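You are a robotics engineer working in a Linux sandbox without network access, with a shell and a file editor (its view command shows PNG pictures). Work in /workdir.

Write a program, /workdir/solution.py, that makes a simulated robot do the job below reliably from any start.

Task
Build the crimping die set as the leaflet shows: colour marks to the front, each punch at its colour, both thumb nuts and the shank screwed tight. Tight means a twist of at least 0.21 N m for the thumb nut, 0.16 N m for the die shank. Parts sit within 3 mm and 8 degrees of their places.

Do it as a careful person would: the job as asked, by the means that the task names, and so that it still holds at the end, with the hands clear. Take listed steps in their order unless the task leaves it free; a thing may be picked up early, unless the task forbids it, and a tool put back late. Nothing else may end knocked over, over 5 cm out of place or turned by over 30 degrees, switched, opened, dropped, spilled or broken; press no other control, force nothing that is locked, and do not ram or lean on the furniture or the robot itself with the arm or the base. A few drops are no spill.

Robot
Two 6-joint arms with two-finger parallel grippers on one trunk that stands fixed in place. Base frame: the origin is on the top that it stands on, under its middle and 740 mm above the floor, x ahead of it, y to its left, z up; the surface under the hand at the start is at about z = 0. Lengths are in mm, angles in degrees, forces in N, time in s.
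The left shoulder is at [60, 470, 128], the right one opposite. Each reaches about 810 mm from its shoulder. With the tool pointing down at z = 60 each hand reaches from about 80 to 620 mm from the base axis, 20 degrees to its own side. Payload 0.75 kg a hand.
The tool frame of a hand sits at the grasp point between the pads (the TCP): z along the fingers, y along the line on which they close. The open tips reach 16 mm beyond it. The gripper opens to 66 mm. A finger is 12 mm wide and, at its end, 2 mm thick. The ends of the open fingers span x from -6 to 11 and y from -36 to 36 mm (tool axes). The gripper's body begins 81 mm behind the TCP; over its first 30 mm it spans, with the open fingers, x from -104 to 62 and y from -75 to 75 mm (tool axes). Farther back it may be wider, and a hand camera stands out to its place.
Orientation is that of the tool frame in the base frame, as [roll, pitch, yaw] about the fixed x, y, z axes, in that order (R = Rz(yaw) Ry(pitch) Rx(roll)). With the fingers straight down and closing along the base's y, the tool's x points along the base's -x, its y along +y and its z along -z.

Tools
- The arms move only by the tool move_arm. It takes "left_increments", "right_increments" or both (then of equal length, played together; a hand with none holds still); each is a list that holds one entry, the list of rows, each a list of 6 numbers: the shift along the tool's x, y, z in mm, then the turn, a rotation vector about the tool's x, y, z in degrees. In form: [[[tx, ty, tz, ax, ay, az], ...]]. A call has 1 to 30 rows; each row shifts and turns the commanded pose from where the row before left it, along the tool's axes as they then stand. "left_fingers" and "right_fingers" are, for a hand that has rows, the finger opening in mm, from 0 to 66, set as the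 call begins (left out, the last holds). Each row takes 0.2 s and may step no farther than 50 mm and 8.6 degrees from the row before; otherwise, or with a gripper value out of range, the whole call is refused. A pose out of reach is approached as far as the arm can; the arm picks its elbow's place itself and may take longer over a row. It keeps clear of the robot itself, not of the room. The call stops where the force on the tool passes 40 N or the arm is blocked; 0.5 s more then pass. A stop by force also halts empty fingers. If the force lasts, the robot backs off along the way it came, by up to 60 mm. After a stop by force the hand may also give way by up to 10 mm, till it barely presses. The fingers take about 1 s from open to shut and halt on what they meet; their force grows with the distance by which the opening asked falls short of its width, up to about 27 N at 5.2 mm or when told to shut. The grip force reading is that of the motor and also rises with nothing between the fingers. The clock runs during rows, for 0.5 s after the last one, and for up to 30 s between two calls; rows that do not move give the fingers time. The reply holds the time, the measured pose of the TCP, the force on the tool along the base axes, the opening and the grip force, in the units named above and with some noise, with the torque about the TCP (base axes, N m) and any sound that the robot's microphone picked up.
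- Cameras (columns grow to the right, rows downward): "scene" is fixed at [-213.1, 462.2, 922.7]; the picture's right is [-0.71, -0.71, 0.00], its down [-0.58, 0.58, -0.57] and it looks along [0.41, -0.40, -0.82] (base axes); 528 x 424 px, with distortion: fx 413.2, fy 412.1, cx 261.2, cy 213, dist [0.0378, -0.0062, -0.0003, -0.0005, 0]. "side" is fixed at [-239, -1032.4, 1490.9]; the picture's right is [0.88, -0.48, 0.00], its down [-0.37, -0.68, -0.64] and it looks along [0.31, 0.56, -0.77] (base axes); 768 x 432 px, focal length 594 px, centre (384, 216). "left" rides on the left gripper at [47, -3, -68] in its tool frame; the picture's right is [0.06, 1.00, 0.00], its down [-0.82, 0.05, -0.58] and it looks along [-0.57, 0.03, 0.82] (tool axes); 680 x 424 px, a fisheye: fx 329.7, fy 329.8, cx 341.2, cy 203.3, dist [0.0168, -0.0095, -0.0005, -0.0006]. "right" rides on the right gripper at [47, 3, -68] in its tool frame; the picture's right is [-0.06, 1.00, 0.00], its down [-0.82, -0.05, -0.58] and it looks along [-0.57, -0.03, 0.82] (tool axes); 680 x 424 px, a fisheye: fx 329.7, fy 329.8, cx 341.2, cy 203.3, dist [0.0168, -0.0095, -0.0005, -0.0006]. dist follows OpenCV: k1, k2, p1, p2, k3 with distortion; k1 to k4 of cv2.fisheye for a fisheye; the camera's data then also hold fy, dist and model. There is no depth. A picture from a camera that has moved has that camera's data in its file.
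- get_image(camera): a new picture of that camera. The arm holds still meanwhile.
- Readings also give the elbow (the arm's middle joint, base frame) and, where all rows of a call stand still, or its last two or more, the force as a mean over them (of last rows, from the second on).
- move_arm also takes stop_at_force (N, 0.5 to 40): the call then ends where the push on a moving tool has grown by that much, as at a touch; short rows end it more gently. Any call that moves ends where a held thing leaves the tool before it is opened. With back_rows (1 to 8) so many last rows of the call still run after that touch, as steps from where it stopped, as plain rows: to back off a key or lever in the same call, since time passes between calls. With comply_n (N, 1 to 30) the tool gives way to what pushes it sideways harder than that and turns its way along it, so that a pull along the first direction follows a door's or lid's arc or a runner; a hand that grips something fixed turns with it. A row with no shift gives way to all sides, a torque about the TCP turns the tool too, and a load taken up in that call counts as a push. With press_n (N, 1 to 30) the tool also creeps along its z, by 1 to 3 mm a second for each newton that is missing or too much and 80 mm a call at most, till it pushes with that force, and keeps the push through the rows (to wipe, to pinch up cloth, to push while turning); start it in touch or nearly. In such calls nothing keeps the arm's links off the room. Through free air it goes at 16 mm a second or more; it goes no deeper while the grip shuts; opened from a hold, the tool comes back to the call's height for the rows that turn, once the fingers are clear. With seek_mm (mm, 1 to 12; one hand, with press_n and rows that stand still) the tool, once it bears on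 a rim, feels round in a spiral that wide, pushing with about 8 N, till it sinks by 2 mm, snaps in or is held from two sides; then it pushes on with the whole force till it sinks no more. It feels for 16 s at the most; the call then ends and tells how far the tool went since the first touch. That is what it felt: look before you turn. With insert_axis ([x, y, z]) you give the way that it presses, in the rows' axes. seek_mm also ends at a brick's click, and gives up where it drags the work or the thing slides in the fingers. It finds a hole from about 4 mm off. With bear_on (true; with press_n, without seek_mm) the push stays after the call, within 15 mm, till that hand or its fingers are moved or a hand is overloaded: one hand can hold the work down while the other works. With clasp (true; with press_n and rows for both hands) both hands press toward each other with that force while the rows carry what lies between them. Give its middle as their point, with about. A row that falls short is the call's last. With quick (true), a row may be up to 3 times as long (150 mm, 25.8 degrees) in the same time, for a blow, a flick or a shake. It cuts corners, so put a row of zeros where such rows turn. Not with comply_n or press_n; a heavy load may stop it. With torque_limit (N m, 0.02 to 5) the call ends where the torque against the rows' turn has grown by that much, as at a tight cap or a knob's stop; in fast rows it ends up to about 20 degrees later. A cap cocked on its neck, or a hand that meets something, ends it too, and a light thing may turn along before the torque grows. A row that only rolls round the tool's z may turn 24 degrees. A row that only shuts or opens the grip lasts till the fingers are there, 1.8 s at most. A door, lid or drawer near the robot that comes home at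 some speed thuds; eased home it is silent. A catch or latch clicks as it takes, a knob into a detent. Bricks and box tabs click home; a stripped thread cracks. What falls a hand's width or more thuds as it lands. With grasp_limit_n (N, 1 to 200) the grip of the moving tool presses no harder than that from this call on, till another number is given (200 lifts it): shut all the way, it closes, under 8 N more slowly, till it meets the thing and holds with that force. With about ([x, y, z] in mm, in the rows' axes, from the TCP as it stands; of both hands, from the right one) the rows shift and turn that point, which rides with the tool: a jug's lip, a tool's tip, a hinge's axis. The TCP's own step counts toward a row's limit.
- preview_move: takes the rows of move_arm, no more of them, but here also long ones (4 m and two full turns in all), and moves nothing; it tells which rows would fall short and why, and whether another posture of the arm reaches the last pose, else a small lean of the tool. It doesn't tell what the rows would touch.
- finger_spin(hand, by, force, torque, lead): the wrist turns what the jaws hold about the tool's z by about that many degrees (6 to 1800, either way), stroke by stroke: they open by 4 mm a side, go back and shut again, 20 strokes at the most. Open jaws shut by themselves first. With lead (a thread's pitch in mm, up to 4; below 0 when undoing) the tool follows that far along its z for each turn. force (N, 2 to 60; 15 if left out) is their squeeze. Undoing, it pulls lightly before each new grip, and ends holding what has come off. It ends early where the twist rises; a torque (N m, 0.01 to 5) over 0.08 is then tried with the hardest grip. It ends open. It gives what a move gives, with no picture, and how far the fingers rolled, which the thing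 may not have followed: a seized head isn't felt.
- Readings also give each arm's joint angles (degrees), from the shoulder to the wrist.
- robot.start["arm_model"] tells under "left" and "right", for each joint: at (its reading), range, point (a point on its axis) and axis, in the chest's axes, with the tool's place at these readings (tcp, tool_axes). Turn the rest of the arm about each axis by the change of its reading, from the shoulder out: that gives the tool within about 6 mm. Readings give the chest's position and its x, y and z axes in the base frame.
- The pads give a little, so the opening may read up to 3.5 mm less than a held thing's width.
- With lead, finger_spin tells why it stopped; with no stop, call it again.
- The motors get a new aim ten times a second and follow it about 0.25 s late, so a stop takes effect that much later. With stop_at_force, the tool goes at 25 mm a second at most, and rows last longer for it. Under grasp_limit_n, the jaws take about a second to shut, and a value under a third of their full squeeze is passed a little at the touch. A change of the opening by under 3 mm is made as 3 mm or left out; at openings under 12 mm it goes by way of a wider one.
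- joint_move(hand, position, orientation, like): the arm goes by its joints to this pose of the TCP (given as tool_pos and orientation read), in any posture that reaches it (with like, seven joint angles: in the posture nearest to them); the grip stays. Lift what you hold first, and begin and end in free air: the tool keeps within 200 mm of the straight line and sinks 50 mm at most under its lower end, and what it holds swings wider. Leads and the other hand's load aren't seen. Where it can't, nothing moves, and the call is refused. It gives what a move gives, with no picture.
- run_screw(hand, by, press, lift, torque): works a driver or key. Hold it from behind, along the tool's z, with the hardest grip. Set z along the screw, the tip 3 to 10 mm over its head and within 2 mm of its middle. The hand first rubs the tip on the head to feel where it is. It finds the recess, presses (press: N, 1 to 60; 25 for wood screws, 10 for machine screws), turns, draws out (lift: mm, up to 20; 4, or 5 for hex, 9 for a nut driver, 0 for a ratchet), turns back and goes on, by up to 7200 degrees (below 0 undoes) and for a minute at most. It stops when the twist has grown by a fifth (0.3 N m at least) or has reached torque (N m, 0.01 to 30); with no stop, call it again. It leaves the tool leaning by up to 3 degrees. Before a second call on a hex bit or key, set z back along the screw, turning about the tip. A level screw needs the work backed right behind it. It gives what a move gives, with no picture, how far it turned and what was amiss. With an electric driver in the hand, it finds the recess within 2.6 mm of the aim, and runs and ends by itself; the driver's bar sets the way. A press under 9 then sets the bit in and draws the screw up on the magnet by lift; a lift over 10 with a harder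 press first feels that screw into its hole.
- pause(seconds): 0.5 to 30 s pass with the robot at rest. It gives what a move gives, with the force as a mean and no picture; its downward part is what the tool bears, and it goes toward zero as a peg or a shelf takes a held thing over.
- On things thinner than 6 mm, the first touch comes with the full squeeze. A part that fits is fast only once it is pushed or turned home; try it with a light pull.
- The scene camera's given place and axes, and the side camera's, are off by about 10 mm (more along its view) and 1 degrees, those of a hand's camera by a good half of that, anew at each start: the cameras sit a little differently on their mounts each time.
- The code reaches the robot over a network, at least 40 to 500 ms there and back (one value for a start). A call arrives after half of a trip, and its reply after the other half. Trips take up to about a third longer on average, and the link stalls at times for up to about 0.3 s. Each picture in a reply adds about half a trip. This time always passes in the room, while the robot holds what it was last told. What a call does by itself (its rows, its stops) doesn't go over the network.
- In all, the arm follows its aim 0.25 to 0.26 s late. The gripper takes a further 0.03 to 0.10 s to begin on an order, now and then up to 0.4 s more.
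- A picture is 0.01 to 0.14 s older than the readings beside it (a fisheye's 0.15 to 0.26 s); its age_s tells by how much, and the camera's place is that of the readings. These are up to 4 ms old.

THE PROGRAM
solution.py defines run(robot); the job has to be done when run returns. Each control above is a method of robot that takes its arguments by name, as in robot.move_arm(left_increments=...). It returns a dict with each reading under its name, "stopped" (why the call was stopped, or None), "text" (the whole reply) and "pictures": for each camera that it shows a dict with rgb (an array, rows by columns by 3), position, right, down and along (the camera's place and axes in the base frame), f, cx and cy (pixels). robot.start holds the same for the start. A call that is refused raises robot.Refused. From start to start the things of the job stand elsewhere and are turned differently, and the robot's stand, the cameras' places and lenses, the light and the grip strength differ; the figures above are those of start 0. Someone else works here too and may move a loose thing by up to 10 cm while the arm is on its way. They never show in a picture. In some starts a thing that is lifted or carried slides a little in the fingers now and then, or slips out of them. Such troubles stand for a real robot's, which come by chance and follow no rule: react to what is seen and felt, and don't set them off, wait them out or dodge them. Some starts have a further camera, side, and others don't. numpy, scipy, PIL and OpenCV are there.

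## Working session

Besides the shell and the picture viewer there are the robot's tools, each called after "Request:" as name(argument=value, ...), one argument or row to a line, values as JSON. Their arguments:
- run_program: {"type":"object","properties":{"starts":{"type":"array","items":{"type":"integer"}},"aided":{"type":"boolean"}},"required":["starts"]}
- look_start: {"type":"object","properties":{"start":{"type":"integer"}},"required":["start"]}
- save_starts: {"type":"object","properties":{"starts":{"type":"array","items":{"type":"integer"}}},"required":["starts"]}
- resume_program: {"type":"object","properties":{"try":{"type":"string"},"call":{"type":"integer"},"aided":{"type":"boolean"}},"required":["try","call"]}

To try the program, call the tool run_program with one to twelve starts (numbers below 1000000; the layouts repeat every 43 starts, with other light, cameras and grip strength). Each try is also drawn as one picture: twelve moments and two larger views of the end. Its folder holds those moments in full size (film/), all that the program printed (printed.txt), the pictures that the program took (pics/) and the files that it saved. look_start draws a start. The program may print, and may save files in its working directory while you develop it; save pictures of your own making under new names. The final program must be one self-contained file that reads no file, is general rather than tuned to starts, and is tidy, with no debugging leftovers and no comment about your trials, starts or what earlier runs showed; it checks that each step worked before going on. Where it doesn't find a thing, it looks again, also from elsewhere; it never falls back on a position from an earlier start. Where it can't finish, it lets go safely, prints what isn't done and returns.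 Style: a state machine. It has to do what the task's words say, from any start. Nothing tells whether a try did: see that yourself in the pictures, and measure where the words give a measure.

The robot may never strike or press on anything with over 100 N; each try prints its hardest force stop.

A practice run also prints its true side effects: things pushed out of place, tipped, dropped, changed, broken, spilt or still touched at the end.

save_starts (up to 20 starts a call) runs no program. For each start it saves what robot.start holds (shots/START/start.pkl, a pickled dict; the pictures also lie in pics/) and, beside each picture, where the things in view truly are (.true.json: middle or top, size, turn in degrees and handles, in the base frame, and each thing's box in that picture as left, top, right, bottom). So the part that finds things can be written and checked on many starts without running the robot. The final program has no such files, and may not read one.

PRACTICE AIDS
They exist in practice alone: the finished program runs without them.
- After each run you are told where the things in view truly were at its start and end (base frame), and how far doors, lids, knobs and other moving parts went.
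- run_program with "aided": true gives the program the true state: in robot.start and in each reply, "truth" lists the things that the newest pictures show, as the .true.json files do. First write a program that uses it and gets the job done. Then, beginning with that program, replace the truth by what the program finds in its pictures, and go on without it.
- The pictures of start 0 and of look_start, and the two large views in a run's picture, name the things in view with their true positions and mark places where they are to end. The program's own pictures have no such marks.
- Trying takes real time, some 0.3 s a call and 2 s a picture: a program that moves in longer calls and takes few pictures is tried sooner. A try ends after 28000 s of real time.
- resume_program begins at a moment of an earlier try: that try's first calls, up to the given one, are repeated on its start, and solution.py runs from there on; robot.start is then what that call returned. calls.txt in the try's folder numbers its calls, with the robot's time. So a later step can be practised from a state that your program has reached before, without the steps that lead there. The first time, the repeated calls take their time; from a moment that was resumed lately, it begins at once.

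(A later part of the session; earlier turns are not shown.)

```bash
cd /workdir && cat src/4b_finder.py src/4_parts.py src/99_dev.py
```

```text
# ---------------------------------------------------------------- finding things

MAP_CELL, MAP_CORNER = 4.0, np.array([-120.0, -700.0])
MAP_POINTS = np.dstack([*np.meshgrid(np.arange(-120, 840, MAP_CELL), np.arange(-700, 700, MAP_CELL), indexing="ij"), np.zeros((240, 350))])


def bare_table(views):
    """Maps of the table: how often each cell was seen bare, and how often it was seen at all."""
    bare, seen = np.zeros((2, *MAP_POINTS.shape[:2]), np.float32)
    for view in views:
        pixels = view.pixels(MAP_POINTS)
        shown = in_picture(pixels) * sample(view.open_pixels, pixels) * (norm(MAP_POINTS - view.camera[:3, 3], 2) < 700)
        bare += shown * sample(view.likeness("table"), pixels)
        seen += shown
    return bare, seen


def find_leaflet(bare, seen):
    """The leaflet's pose: a rectangle of its size where the table is never seen, with bare table around it."""
    table = np.where(seen > 0.5, np.minimum(bare, 1), 0.5).astype(np.float32)
    offsets = np.dstack(np.meshgrid(np.arange(-15, 36), np.arange(-65, 66), indexing="ij")) * MAP_CELL
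    best = -np.inf, None
    for yaw in range(-30, 31, 2):
        back, along = np.moveaxis(offsets @ rotation((0, 0, yaw))[:2, :2], -1, 0)
        inside = (back > 0) & (back < 70) & (abs(along) < LEAFLET_WIDTH / 2)
        around = (back > -24) & (back < 70) & (abs(along) < LEAFLET_WIDTH / 2 + 24) & ~inside
        score = cv2.matchTemplate(table, (around / around.sum() - inside / inside.sum()).astype(np.float32), cv2.TM_CCORR)
        cell = np.unravel_index(score.argmax(), score.shape)
        best = max(best, (score[cell], on_table(*MAP_CORNER + MAP_CELL * np.add(cell, (15, 65)), yaw)), key=lambda option: option[0])
    return best[1] if best[0] > 0.5 else None


def doubt_of(kind, lateral):
    return lateral, lateral, 1.2 + kind.raised / 2, 0.6, 0.6, 8


def share_shown(view, clear, patch, place):
    pixels = view.pixels(apply(place, np.vstack(patch.corners)))
    return (in_picture(pixels) * sample(clear, pixels)).mean()


def marks_agree(view, plate):
    """How much more the punch plate's marks look as they should with this pose than turned about."""
    def agreement(place):
        spots = view.pixels(apply(place, [(x, -16.5, 12) for x in (-PUNCH_PITCH, 0, PUNCH_PITCH)]))
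        return sum(sample(view.likeness(kind.colour), spot[None])[0] for kind, spot in zip(PUNCHES, spots))

    return agreement(plate) - agreement(plate @ about_z(180))


def fit_lying(view, kind, rest, place, covers):
    """Fits a part that lies about at this place; where its ends differ, it is tried both ways round."""
    fit = view.fit(rest.shape, place, covers, doubt_of(kind, 6), (3, 2, 1.5, 1.2, 1.2))
    if max(rest.yaws) < 180:
        return fit
    other = view.fit(rest.shape, fit.pose @ about_z(180), covers, doubt_of(kind, 6), (3, 2, 1.5, 1.2, 1.2))
    if kind is PUNCH_PLATE and rest.name == "upright" and abs(agreement := marks_agree(view, fit.pose)) > 0.5:
        return fit if agreement > 0 else other
    return max(fit, other, key=lambda option: option.support)


def candidates(view, kind, rest, likeness, clear, headings=1):
    """Places in one picture where the part may lie in this way, each with a score; of each patch, the best headings."""
    height = rest.patch.bounds[..., 2].mean()
    for middle, size, area in view.blobs(likeness, 25)[:12]:
        x, y, _ = view.ground(middle, height)
        expected = cv2.contourArea(cv2.convexHull(view.pixels(np.vstack(rest.patch.corners) + (x, y, 0)).astype(np.float32)))
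        if not 0.2 * expected < area < 12 * expected or norm(view.camera[:3, 3] - (x, y, 0)) > 620:
            continue
        reach = int(np.clip(size * (0.5 if area < 1.3 * expected else 1), 5, 70))
        options = [view.overlap(likeness, rest.patch, on_table(x, y, yaw), reach, clear) for yaw in rest.yaws if yaw < 180 or not kind.period]
        for score, place in sorted(options, key=lambda option: -option[0])[:headings]:
            if score > 0.35:
                fit = fit_lying(view, kind, rest, view.overlap(likeness, rest.patch, place, 3, clear)[1], view.covers())
                yield Part(kind, rest, levelled(fit.pose), score=score * fit.support * min(1.0, share_shown(view, clear, rest.patch, fit.pose) + 0.2))


class Inspection:
    """Near pictures of a part's surroundings from several sides, to tell just how the part lies."""

    def __init__(self, kind, views, known, lookalikes):
        self.kind, self.views, self.known = kind, views, known
        self.clears = [view.clear_of(lookalikes) for view in views]
        self.likenesses = [view.likeness(kind.colour) * clear for view, clear in zip(views, self.clears)]
        self.sights = [(view, view.covers() + known) for view in views]

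    def clears_at(self, point):
        return [clear * view.clear_of(self.known, norm(point - view.camera[:3, 3]) - 20) for view, clear in zip(self.views, self.clears)]

    def score(self, part, clears):
        """How well the edges and the colour of a supposed part agree with all the pictures."""
        scores, weights = [], []
        for (view, covers), likeness, clear in zip(self.sights, self.likenesses, clears):
            colour, place = view.overlap(likeness * clear, part.rest.patch, part.place, 6, clear)
            fits = [view.fit(part.rest.shape, start, covers, (2, 2, 1.5, 1, 1, 3), (3, 2, 1.5, 1.2)) for start in (part.place, place)]
            scores.append(np.sqrt(max(colour, 0.1)) * max(fit.support for fit in fits))
            weights.append(fits[0].count)
        return np.dot(scores, weights) / (sum(weights) + 20)

    def on_table(self, point):
        """The part in each of its usual ways to lie on the table, about this point."""
        clears = self.clears_at(point)
        for view, likeness, clear in zip(self.views, self.likenesses, clears):
            near = np.float32(likeness * clear * (norm(view.ground(PIXELS, 10) - point, 2) < 75))
            for rest in self.kind.rests:
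                for part in candidates(view, self.kind, rest, near, clear, 6):
                    part.score = self.score(part, clears)
                    yield part

    def coloured_spots(self, point, reach):
        """Up to three spots in the room about the point that have the part's colour in all pictures that show them."""
        across = np.arange(-reach, reach + 1, 5.0)
        grid = np.stack(np.meshgrid(point[0] + across, point[1] + across, np.arange(4, 140, 5.0), indexing="ij"), -1)
        hits, shown = np.zeros((2, *grid.shape[:3]))
        for view, likeness, clear in zip(self.views, self.likenesses, self.clears):
            pixels, hidden = view.pixels(grid), self.known.hides(view.camera[:3, 3], grid.reshape(-1, 3)).reshape(shown.shape)
            visible = in_picture(pixels) * sample(clear, pixels) * ~hidden
            hits, shown = hits + visible * sample(likeness, pixels), shown + visible
        density = gaussian_filter(ramp(hits / (shown + 0.6), 0.45, 0.7), 1.4)
        for _ in range(3):
            if density.max() > 0.04:
                spot = grid.reshape(-1, 3)[density.argmax()]
                near = norm(grid - spot, 3) < 26
                yield np.average(grid[near], axis=0, weights=density[near] ** 2)
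                density[near] = 0

    def tumbled(self, point, reach):
        """The part turned any way, at the spots that have its colour, so that it rests on the table or on something."""
        kind = self.kind
        centred = shift(z=-kind.height / 2)
        shape, patch = kind.shape.moved(centred), (kind.patch or kind.shape).moved(centred)
        for spot in self.coloured_spots(point, reach):
            clears = self.clears_at(spot)
            colours = [(view, likeness * clear, clear) for view, likeness, clear in zip(self.views, self.likenesses, clears)]
            places = [shift(*spot) @ turn @ shift(*-patch.bounds.mean((0, 1))) for turn in all_turns(kind)]
            places.sort(key=lambda place: -sum(view.overlap(likeness, patch, place, 8, clear)[0] for view, likeness, clear in colours))
            fits = [fit_edges(self.sights, shape, place, (6, 6, 6, 15, 15, 15), (8, 6, 4, 3, 2.5, 2, 2)) for place in places[:45]]
            for fit in sorted(fits, key=lambda fit: -fit.support * np.sqrt(fit.count))[:12]:
                surface = apply(fit.pose, np.vstack(shape.corners + [shape.edges[:, :3]]))
                if -4 < min(self.known.clearance(surface), surface[:, 2].min()) < 5:
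                    part = lying_as(kind, fit.pose @ centred)
                    part.score = self.score(part, clears) - 0.05
                    yield part


def all_turns(kind):
    """Orientations spread over all the ways in which a part can be turned."""
    slants = np.degrees(np.arccos(np.linspace(1, 0 if kind.reversible else -1, 60)))
    return [about_z(137.5 * i) @ about_y(slant) @ about_z(spin) for i, slant in enumerate(slants) for spin in range(0, kind.period or 1, 30)]


def lying_as(kind, placed):
    """The part with this pose: upright if it nearly is, or else askew."""
    if kind.reversible and placed[2, 2] < 0:
        placed = placed @ shift(z=kind.height) @ about_y(180)
    if placed[2, 2] > 0.985:
        middle = shift(z=kind.height / 2)
        return Part(kind, kind.rests[0], levelled(placed @ middle) @ inverse(kind.rests[0].part @ middle))
    place = shift(*apply(placed, (0, 0, kind.height / 2))[:2])
    return Part(kind, kind.rest("askew", inverse(place) @ placed), place)


def colour_evidence(part, views, likenesses, clears):
    """How well the part's colour is seen at its place, over all pictures that show the place; None if none does."""
    scores, weights = [], []
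    for view, likeness, clear in zip(views, likenesses, clears):
        if share_shown(view, clear, part.rest.patch, part.place) > 0.7:
            scores.append(view.overlap(likeness, part.rest.patch, part.place, 6, clear)[0])
            weights.append(norm(view.camera[:3, 3] - part.place[:3, 3]) ** -3)
    return np.average(scores, weights=weights) if scores else None


def clash(a, b):
    """Whether two supposed parts take up the same room."""
    if {a.kind, b.kind} in [{RACK, punch} for punch in PUNCHES]:
        return False
    return any(p.shape.clearance(apply(q.pose, [(0, 0, z * q.kind.height) for z in (0.2, 0.5, 0.8)])) < 1.5 for p, q in ((a, b), (b, a)))


def find_parts(views, kinds, fixtures, any_way=()):
    """All parts of these kinds that the pictures show on the table, the surest first; those in any_way may have fallen over."""
    clears = [view.clear_of(fixtures) for view in views]
    found = []
    for colour in dict.fromkeys(kind.colour for kind in kinds):
        likenesses = [view.likeness(colour) * clear for view, clear in zip(views, clears)]
        for kind in (kind for kind in kinds if kind.colour == colour):
            for rest in kind.rests if kind in any_way or kind is SHANK else kind.rests[:1]:
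                seen = [part for view, likeness, clear in zip(views, likenesses, clears) for part in candidates(view, kind, rest, likeness, clear)]
                distinct = []
                for part in sorted(seen, key=lambda part: -part.score):
                    if part.score > 0.15 and all(apart(part.place, other.place) > 12 for other in distinct):
                        distinct.append(part)
                for part in distinct:
                    evidence = colour_evidence(part, views, likenesses, clears) or 0.3
                    part.score = np.sqrt(part.score * evidence) * (1 if rest.name == "upright" or kind is SHANK else 0.93)
                found += distinct
    chosen = []
    for part in sorted(found, key=lambda part: -part.score):
        if part.score > 0.3 and not any(clash(part, other) for other in chosen):
            chosen.append(part)
    return chosen


# ---------------------------------------------------------------- the parts

@dataclass(frozen=True, eq=False)
class Rest:
    """A way in which a part lies on the table. Its frame is level, on the table under the part's middle."""
    name: str
    part: np.ndarray        # the part's pose in that frame
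    shape: Shape
    patch: Shape
    yaws: tuple             # the headings that look different


@dataclass(frozen=True, eq=False)
class Kind:
    """A kind of part: how it looks, where it is pinched, and how it may be turned without a change."""
    name: str
    shape: Shape
    colour: str
    height: float
    width: float            # across the fingers
    pinch: float            # height of the finger tips over its foot
    period: int = 0         # turn about its z after which it looks the same; 0 for a round part
    patch: Shape = None     # the piece of it that has the colour, if not all
    reversible: bool = False
    slant: float = 0.0      # of its axis, when it lies on its side
    raised: float = 0.0     # how high its foot usually is when it stands
    weight: float = 0.5     # in N

    @cached_property
    def rests(self):
        turns = [("upright", np.eye(4), self.period)]
        if self.period == 0:
            turns.append(("lying", about_y(90 + self.slant), 180 if self.reversible else 360))
        elif self.width < 30:
            turns += [("on its side", about_x(90), 360), ("on end", about_y(90), 360)]
        if not self.reversible and not self.raised:
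            turns.append(("upside down", about_y(180), self.period))
        rests = []
        for name, turn, period in turns:
            part = turn @ shift(z=-self.height / 2)
            part = shift(z=self.raised * (name == "upright") - self.shape.moved(part).bounds[:, 0, 2].min()) @ part
            rests.append(self.rest(name, part, period))
        return rests

    def rest(self, name, part, period=0):
        yaws = tuple(range(0, max(period, 1), 6 if self.width > 40 else 12))
        return Rest(name, part, self.shape.moved(part), (self.patch or self.shape).moved(part), yaws)

    @property
    def table_rests(self):
        """The ways in which it can be set down: a punch, that is raised in its rack, topples off its tip."""
        return self.rests[bool(self.raised):]


ANVIL = Kind("anvil", anvil_shape(), "black and steel", 24, 20, 12, 180, weight=1.5)
GUIDE = Kind("strip guide", guide_shape(), "brass", 19, 14, 5, 180)
POST = Kind("stop post", Shape().drum(7.3, 0, 40).circle(3.3, 39).circle(3.3, 1), "orange", 40, 14, 22, reversible=True)
SPRING = Kind("spring", Shape().drum(15.4, 1.7, 48.2).circle(7.8, 48.2).circle(7.8, 1.7).box(8, 8, 0, 50), "blue", 50, 30, 28, reversible=True)
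BUSH = Kind("guide bush", Shape().drum(16.6, 0, 5.2).rod(11.6, 5.2, 27).circle(11.6, 27).circle(8.2, 27).circle(8.2, 0),
            "brass", 27, 23, 10, slant=10.5)
PUNCH_PLATE = Kind("punch plate", punch_plate_shape(), "steel", 12, 46, 1.5, 360, Shape().box(98, 23, 9, 12), weight=4.2)
PUNCH_SHAPE = Shape().drum(8.5, 34, 44).rod(4.7, 5, 34).rod(2, 0, 5, top=4.7)
PUNCHES = [Kind(colour + " punch", PUNCH_SHAPE, colour, 44, 17, 35.5, patch=Shape().rod(8.5, 34, 44), slant=-7.8, raised=4)
           for colour in ("red", "yellow", "green")]
TOP_PLATE = Kind("top plate", plate_shape(10, 8.5).rod(3.95, 10, 21).circle(3, 22), "black", 22, 46, 1.5, 180, weight=3.6)
NUT = Kind("thumb nut", nut_shape(), "steel", 16, 30, 5, patch=Shape().rod(15.6, 13, 16))
SHANK = Kind("shank", shank_shape(), "steel", 40, 26, 14)
RACK = Kind("rack", Shape().block(61, 22, 0, 30, spacing=6), "wood", 30, 44, 0, 180)


@dataclass(eq=False)
class Part:
    """A part, and where it is known to be: lying at a place, or with rest None in a hand or on the shoe."""
    kind: Kind
    rest: Rest = None
    place: np.ndarray = None
    step: "Step" = None     # the step that put it on the shoe; its place is then in the shoe's frame
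    score: float = 0.0
    leeway: float = 18.0    # how much wider than it the fingers open to take it

    @property
    def pose(self):
        return self.place if self.rest is None else self.place @ self.rest.part

    @property
    def shape(self):
        return self.kind.shape.moved(self.pose)


@dataclass(frozen=True, eq=False)
class Step:
    """A step of the leaflet: a part and its seat in the shoe's frame."""
    kind: Kind
    seat: np.ndarray
    entry: float            # height over the seat at which the part starts to engage
    snug: float             # height at which the fit gets close
    torque: float = 0.0     # that it has to be screwed to, in N m
    host: Kind = None       # the part that takes it, if not the shoe
    drop: float = 0.0       # height from which it may be let slide home

    def holds(self, placed):
        """Whether a part with this pose in the shoe's frame is in this seat, or on its thread."""
        off = inverse(self.seat) @ placed
        facing = not self.kind.period or (heading(off) + 8) % self.kind.period < 16
        return facing and off[2, 2] > 0.99 and norm(off[:2, 3]) < 3.5 and -4 < off[2, 3] < 3.5 + THREAD_LENGTH * bool(self.torque)


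def over_pillars(kind, z, snug, torque=0.0):
    return [Step(kind, shift(x, 0, z), PILLAR_TOP - z, snug - z, torque) for x in (-PILLAR_X, PILLAR_X)]


STEPS = [
    Step(ANVIL, shift(0, 0, SHOE_TOP), 6, 6),
    *(Step(GUIDE, shift(0, y, SHOE_TOP), 12, 12) for y in (-38, 38)),
    *(Step(POST, shift(x, 0, SHOE_TOP), 12, 12) for x in (-48, 48)),
    *over_pillars(SPRING, SHOE_TOP, PILLAR_SHOULDER),
    *over_pillars(BUSH, 72, PILLAR_SHOULDER),
    Step(PUNCH_PLATE, shift(0, 0, 77), PILLAR_TOP - 77, 22),
    *(Step(kind, shift(x, 0, 55), 34, 30, host=PUNCH_PLATE, drop=3) for kind, x in zip(PUNCHES, (-PUNCH_PITCH, 0, PUNCH_PITCH))),
    Step(TOP_PLATE, shift(0, 0, 99), PILLAR_TOP - 99, PILLAR_SHOULDER - 99),
    *over_pillars(NUT, 109, PILLAR_TOP, torque=0.21),
    Step(SHANK, shift(0, 0, 109), 12, 12, torque=0.16, host=TOP_PLATE),
]


def _fixed(robot):  #D
    kinds = list(dict.fromkeys([s.kind for s in STEPS] + [RACK]))  #D
    return [robot, Arm, Bench, Cell, Job, Part, Move, Shape] + kinds + STEPS + [r for k in kinds for r in k.rests] + [Rest]  #D
def snapshot(job, state):  #D
    ids = {id(o): i for i, o in enumerate(_fixed(job.arm.robot))}  #D
    class P(pickle.Pickler):  #D
        def persistent_id(self, o): return ids.get(id(o))  #D
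    P(open(f"s{CALLS[0]}.pkl", "wb")).dump((job, state.__name__, CALLS[0]))  #D
def restore(robot, path):  #D
    fixed = _fixed(robot)  #D
    class U(pickle.Unpickler):  #D
        def persistent_load(self, i): return fixed[i]  #D
    job, name, CALLS[0] = U(open(path, "rb")).load()  #D
    return job, name  #D
_run = run  #D
def run(robot):  #D
    if robot.start["t"] < 1: return _run(robot)  #D
    job, name = restore(robot, RESUME)  #D
    for k, v in vars(Job(robot)).items(): vars(job).setdefault(k, v)  #D
    for k, v in vars(Cell(robot)).items(): vars(job.cell).setdefault(k, v)  #D
    for a in job.cell.arms: [vars(a).setdefault(k, v) for k, v in vars(Arm(robot, a.side)).items()]  #D
    job.run(getattr(job, STATE or name))  #D
```

```bash
cd /workdir && cat src/3_vision.py src/3b_colour.py
```

```text
# ---------------------------------------------------------------- the hand cameras

WIDTH, HEIGHT = 680, 424
FOCAL, CENTRE = np.array([329.7, 329.8]), np.array([341.2, 203.3])
DISTORTION = np.array([-0.0006, -0.0005, -0.0095, 0.0168, 1.0])
MOUNTS = {"left": pose((47, -2.9, -68.25), (-28.07, -26.45, 83.62)), "right": pose((47, 2.9, -69), (-26.9, -28.5, 90.2))}


def project(points):
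    """Pixels of points in the camera's frame."""
    out = np.hypot(points[..., 0], points[..., 1]) + 1e-9
    angle = np.arctan2(out, points[..., 2])
    return CENTRE + FOCAL * points[..., :2] * (angle * np.polyval(DISTORTION, np.minimum(angle, 1.4) ** 2) / out)[..., None]


def rays(pixels):
    """Unit directions of pixels in the camera's frame."""
    flat = (np.asarray(pixels, float) - CENTRE) / FOCAL
    angle = bent = norm(flat, -1) + 1e-9
    for _ in range(4):
        angle = bent / np.polyval(DISTORTION, angle ** 2)
    return np.concatenate([flat * (np.sin(angle) / bent)[..., None], np.cos(angle)[..., None]], -1)


PIXELS = np.dstack(np.meshgrid(np.arange(WIDTH), np.arange(HEIGHT)))
GRID = 4
GRID_RAYS = rays(np.dstack(np.meshgrid(np.arange(1.5, WIDTH, GRID), np.arange(1.5, HEIGHT, GRID))))


def in_picture(pixels, border=4):
    return ((pixels > border) & (pixels < (WIDTH - border, HEIGHT - border))).all(-1) & (norm(pixels - CENTRE, -1) < 335)


def sample(image, pixels):
    grid = pixels.reshape(len(pixels), -1, 2).astype(np.float32)
    values = cv2.remap(image, grid, None, cv2.INTER_LINEAR, borderMode=cv2.BORDER_REPLICATE)
    return values.reshape(pixels.shape[:-1] + image.shape[2:])


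def nearest_edges(lab, pixels, normals, spread):
    """For each pixel, the offset along its normal to the likeliest edge, and that edge's strength."""
    steps = np.arange(-2 * spread - 1.5, 2 * spread + 1.51, 0.5)
    along = normals[:, ::-1] * (1, -1)
    probes = (pixels[:, None, None] + steps[:, None, None] * normals[:, None, None]
              + np.array([-1.0, 0.0, 1.0])[:, None] * along[:, None, None])
    profile = sample(lab, probes).mean(2)
    slope = norm(profile[:, 3:] - profile[:, :-3], 2) / 1.5
    steps = (steps[3:] + steps[:-3]) / 2
    before, here, after = slope[:, :-2], slope[:, 1:-1], slope[:, 2:]
    score = ((here >= before) & (here > after)) * np.sqrt(np.minimum(here, 12)) * np.exp(-0.5 * (steps[1:-1] / spread) ** 2)
    best = np.arange(len(score)), score.argmax(1)
    a, b, c = before[best], here[best], after[best]
    offset = steps[1:-1][best[1]] + 0.5 * np.clip(0.5 * (a - c) / np.minimum(a - 2 * b + c, -1e-6), -0.5, 0.5)
    return offset, (score[best] > 0) * np.clip((b - 1) / 3, 0, 1)


@dataclass
class Fit:
    """A shape's pose found in a picture, the share of its edges that were seen, and how sure it is."""
    pose: np.ndarray
    support: float = 0.0
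    count: int = 0
    information: np.ndarray = field(default_factory=lambda: np.zeros((6, 6)))


def fit_edges(sights, shape, place, doubt, spreads, start=None):
    """Fits a shape's edges to pictures, each with what covers it. doubt is the error expected of place, in its own axes."""
    prior = np.diag(1 / np.square(doubt, dtype=float))
    guess = place if start is None else start
    for spread in spreads:
        errors = np.vstack([view.edge_errors(shape, guess, covers, spread) for view, covers in sights])
        if len(errors) < 8:
            return Fit(place)
        offset, strength, jacobian = errors[:, 0], errors[:, 1], errors[:, 2:]
        strayed, step = twist(inverse(place) @ guess), np.zeros(6)
        for _ in range(4):
            weight = 2 * strength / (1 + ((offset - jacobian @ step) / (0.4 * spread)) ** 2) ** 2
            information = jacobian.T @ (jacobian * weight[:, None])
            step = np.linalg.solve(information + prior, jacobian.T @ (weight * offset) - prior @ strayed)
        guess = guess @ untwist(step)
    support = ((abs(offset - jacobian @ step) < 0.8) & (strength > 0.2)).mean()
    return Fit(guess, support, len(errors), information)


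class View:
    """A picture from a hand camera, with the joint angles at which it was taken."""

    def __init__(self, arm, rgb):
        self.arm, self.rgb, self.joints, self.gap = arm, rgb, arm.joints, arm.gap

    @property
    def tool(self):
        return self.arm.tool_at(self.joints)

    @property
    def camera(self):
        return self.tool @ self.arm.mount

    @cached_property
    def lab(self):
        lab = cv2.cvtColor(self.rgb.astype(np.float32) / 255, cv2.COLOR_RGB2Lab) * np.float32([1, 1.3, 1.3])
        return cv2.GaussianBlur(lab, (0, 0), 0.7)

    def pixels(self, points):
        return project(apply(inverse(self.camera), points))

    def ground(self, pixels, height=0.0):
        """Where the pixels' rays meet a level plane."""
        camera = self.camera
        direction = rays(pixels) @ camera[:3, :3].T
        return camera[:3, 3] + direction * ((height - camera[2, 3]) / np.minimum(direction[..., 2], -1e-3))[..., None]

    def covers(self):
        """What is always in the way of the camera: its own fingers."""
        return fingers(self.gap).moved(self.tool)

    def visible(self, shape, place, covers):
        """The shape's edge samples, in its own frame, that the camera sees past the covers."""
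        camera = self.camera
        eye = apply(inverse(place), camera[:3, 3])
        points, tangents = shape.outline(eye)
        world = apply(place, points)
        keep = in_picture(project(apply(inverse(camera), world)))
        points, tangents, world = points[keep], tangents[keep], world[keep]
        keep = ~(shape.hides(eye, points) | covers.hides(camera[:3, 3], world, grow=0.6))
        return points[keep], tangents[keep]

    def image_edges(self, place, points, tangents):
        relative = inverse(self.camera) @ place
        pixels = project(apply(relative, points))
        along = unit(project(apply(relative, points + 0.2 * tangents)) - pixels)
        return pixels, along[:, ::-1] * (-1, 1)

    def slide(self, shape, place, covers, reach):
        """Swings a pose about the camera, by up to reach pixels, to where its edges lie best on the picture's."""
        points, tangents = self.visible(shape, place, covers)
        if len(points) < 8:
            return place
        pixels, normals = self.image_edges(place, points[::1 + len(points) // 250], tangents[::1 + len(points) // 250])
        smooth = cv2.GaussianBlur(self.lab, (0, 0), 1.6)
        shifts = np.array(list(product(range(-reach, reach + 1, 2), repeat=2)))
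        gx, gy = (sample(cv2.Sobel(smooth, -1, i, 1 - i) / 8, pixels[:, None] + shifts) for i in (1, 0))
        nx, ny = normals.T[:, :, None, None]
        score = np.clip(norm(gx * nx + gy * ny, 2) - norm(gx * ny - gy * nx, 2), 0, 2.5).mean(0)
        score *= 1 - 0.15 * (norm(shifts, 1) / reach) ** 2
        middle, camera = pixels.mean(0), self.camera
        swing = pose(turn=np.degrees(np.cross(rays(middle), rays(middle + shifts[score.argmax()]))))
        return camera @ swing @ inverse(camera) @ place

    def edge_errors(self, shape, place, covers, spread):
        """Per visible edge sample: the picture's edge's offset and strength, and how a change of pose moves the sample."""
        points, tangents = self.visible(shape, place, covers)
        if not len(points):
            return np.zeros((0, 8))
        pixels, normals = self.image_edges(place, points, tangents)
        relative = inverse(self.camera) @ place
        nudged = np.array([apply(relative @ untwist(nudge), points) for nudge in np.eye(6) * 1e-3])
        return np.column_stack([*nearest_edges(self.lab, pixels, normals, spread), ((project(nudged) - pixels) * normals).sum(2).T / 1e-3])

    def fit(self, shape, place, covers, doubt, spreads=(4, 3, 2, 1.5, 1.2, 1.2), start=None):
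        return fit_edges([(self, covers)], shape, place, doubt, spreads, start)

    @cached_property
    def open_pixels(self):
        """1 where the picture shows something other than the fingers or the lens's dark corners."""
        directions = GRID_RAYS.reshape(-1, 3)
        hidden = fingers(self.gap).moved(inverse(self.arm.mount)).hides(np.zeros(3), 300 * directions, grow=0.8)
        clear = (~hidden & (directions[:, 2] > 0.53)).reshape(GRID_RAYS.shape[:2])
        return cv2.resize(clear.astype(np.float32), (WIDTH, HEIGHT), interpolation=cv2.INTER_NEAREST)

    @cached_property
    def over_bench(self):
        """1 where an open pixel's ray ends within the working area."""
        x, y, _ = np.moveaxis(self.ground(project(GRID_RAYS)), -1, 0)
        inside = ((x > -130) & (x < 820) & (abs(y) < 700)).astype(np.float32)
        return cv2.resize(inside, (WIDTH, HEIGHT), interpolation=cv2.INTER_NEAREST) * self.open_pixels

    @cached_property
    def tint(self):
        """Per pixel: brightness, saturation and hue, with the table as the reference for light and white."""
        red, green, blue = np.moveaxis(np.log(cv2.GaussianBlur(self.rgb.astype(np.float32), (0, 0), 0.7) + 6), -1, 0)
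        tint = np.dstack([green, red - green, blue - green])
        bench = tint[::3, ::3][self.over_bench[::3, ::3] > 0]
        brown = bench[(bench[:, 1] - bench[:, 2] > 0.12) & (bench[:, 0] > 3.3)]
        table = np.median(brown if len(brown) else tint.reshape(-1, 3), axis=0)
        bright, red, blue = np.moveaxis(tint - table + np.float32(TABLE_TINT), -1, 0)
        return bright, np.hypot(red, blue), np.degrees(np.arctan2(red, -blue))

    def likeness(self, colour):
        """Per pixel, from 0 to 1: how well it has this colour."""
        glare = (self.rgb[..., :2].min(2) > 244) & (self.rgb[..., 2] < 243) & (colour in ("brass", "yellow"))
        return np.maximum(COLOURS[colour](*self.tint), glare).astype(np.float32) * self.open_pixels

    def clear_of(self, shape, depth=1200):
        """1 where the bench is seen past the fingers, and past the shape as far as it is nearer than depth."""
        camera = self.camera
        ends = apply(camera, depth * GRID_RAYS.reshape(-1, 3))
        clear = ~shape.hides(camera[:3, 3], ends, grow=2.5).reshape(GRID_RAYS.shape[:2])
        return cv2.resize(clear.astype(np.float32), (WIDTH, HEIGHT), interpolation=cv2.INTER_NEAREST) * self.over_bench

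    def silhouette(self, shape, place, origin, size):
        """The shape drawn into a window of the picture."""
        image = np.zeros(size[::-1], np.uint8)
        relative = inverse(self.camera) @ place
        for corners in shape.corners:
            outline = cv2.convexHull(((project(apply(relative, corners)) - origin) * 8).astype(np.int32))
            cv2.fillConvexPoly(image, outline, 1, shift=3)
        return image

    def overlap(self, likeness, shape, place, reach, clear=None):
        """Slides a lying shape by up to reach pixels to where it covers the colour best; gives the score and the pose."""
        pixels = self.pixels(apply(place, np.vstack(shape.corners)))
        rim = int(np.clip(0.2 * np.ptp(pixels, axis=0).min(), 3, 10))
        low, high = np.floor(pixels.min(0) - rim - 1).astype(int), np.ceil(pixels.max(0) + rim + 1).astype(int)
        if (high - low).max() > 900:
            return 0.0, place
        inside = self.silhouette(shape, place, low, high - low)
        around = cv2.dilate(inside, np.ones((2 * rim + 1,) * 2, np.uint8)) - inside
        size, middle = tuple((high - low + 2 * reach).tolist()), tuple((low + high - 1) / 2)
        window = np.float32([[1, 0, reach - low[0]], [0, 1, reach - low[1]]])
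        colour, seen = (cv2.warpAffine(image, window, size) for image in (likeness, self.open_pixels if clear is None else clear))
        hit, spill, shown = (cv2.matchTemplate(image, mask.astype(np.float32), cv2.TM_CCORR)
                             for image, mask in ((colour, inside), (colour, around), (seen, inside)))
        score = hit / (np.maximum(shown, 0.6 * inside.sum()) + spill + 1)
        _, best, _, at = cv2.minMaxLoc(score)
        height = np.vstack(shape.corners)[:, 2].mean() + place[2, 3]
        before, after = self.ground(np.array([middle, np.add(middle, at) - reach]), height)
        return best, shift(*(after - before)) @ place

    def contrast(self, colour, shape, place):
        """How much more of the colour there is just inside a shape's outline than just outside it."""
        inside = self.silhouette(shape, place, (0, 0), (WIDTH, HEIGHT))
        depth = cv2.distanceTransform(inside, cv2.DIST_L2, 3) - cv2.distanceTransform(1 - inside, cv2.DIST_L2, 3)
        likeness = self.likeness(colour)
        inner, outer = ((abs(depth - middle) < 3) * self.open_pixels for middle in (6, -6))
        return (likeness * inner).sum() / (inner.sum() + 1) - (likeness * outer).sum() / (outer.sum() + 1)

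    def blobs(self, likeness, least):
        """Middle, half size and area of the coloured patches, largest first."""
        _, _, stats, middles = cv2.connectedComponentsWithStats((likeness > 0.5).astype(np.uint8))
        found = [(middle, max(box[2:4]) // 2, box[4]) for box, middle in zip(stats[1:], middles[1:]) if box[4] >= least]
        return sorted(found, key=lambda blob: -blob[2])


def ramp(values, start, end):
    return np.clip((values - start) / (end - start), 0, 1)


def band(values, low, high, soft):
    return ramp(values, low - soft, low + soft) * ramp(values, high + soft, high - soft)


def steel(bright, saturation, hue):
    return ramp(saturation, 0.19, 0.12) * ramp(bright, -0.45, -0.2)


def black(bright, saturation, hue):
    return np.maximum(ramp(saturation, 0.22, 0.16) * ramp(bright, 0.0, -0.2), ramp(saturation, 0.5, 0.4) * ramp(bright, -0.8, -1.05))


TABLE_TINT = (0, 0.19, -0.19)
COLOURS = {
    "table": lambda bright, saturation, hue: band(saturation, 0.17, 0.36, 0.02) * band(hue, 25, 65, 3) * ramp(bright, -0.9, -0.7),
    "wood": lambda bright, saturation, hue: band(saturation, 0.34, 0.62, 0.03) * band(hue, 27, 48, 3) * ramp(bright, -0.7, -0.5),
    "shoe": lambda bright, saturation, hue: band(saturation, 0.12, 0.36, 0.03) * band(hue, -135, -100, 8) * ramp(bright, -0.8, -0.5),
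    "blue": lambda bright, saturation, hue: ramp(saturation, 0.28, 0.42) * band(hue, -172, -128, 6),
    "orange": lambda bright, saturation, hue: ramp(saturation, 0.48, 0.62) * band(hue, 27, 62, 3),
    "brass": lambda bright, saturation, hue: ramp(saturation, 0.42, 0.58) * band(hue, 4, 27, 3),
    "red": lambda bright, saturation, hue: ramp(saturation, 0.22, 0.36) * band(hue, 68, 102, 4),
    "yellow": lambda bright, saturation, hue: ramp(saturation, 0.2, 0.32) * band(hue, -10, 16, 3) * ramp(bright, -0.35, 0),
    "green": lambda bright, saturation, hue: ramp(saturation, 0.2, 0.32) * band(hue, -72, -28, 5),
    "steel": steel,
    "black": black,
    "black and steel": lambda *tint: np.minimum(steel(*tint) + black(*tint), 1),
}
```

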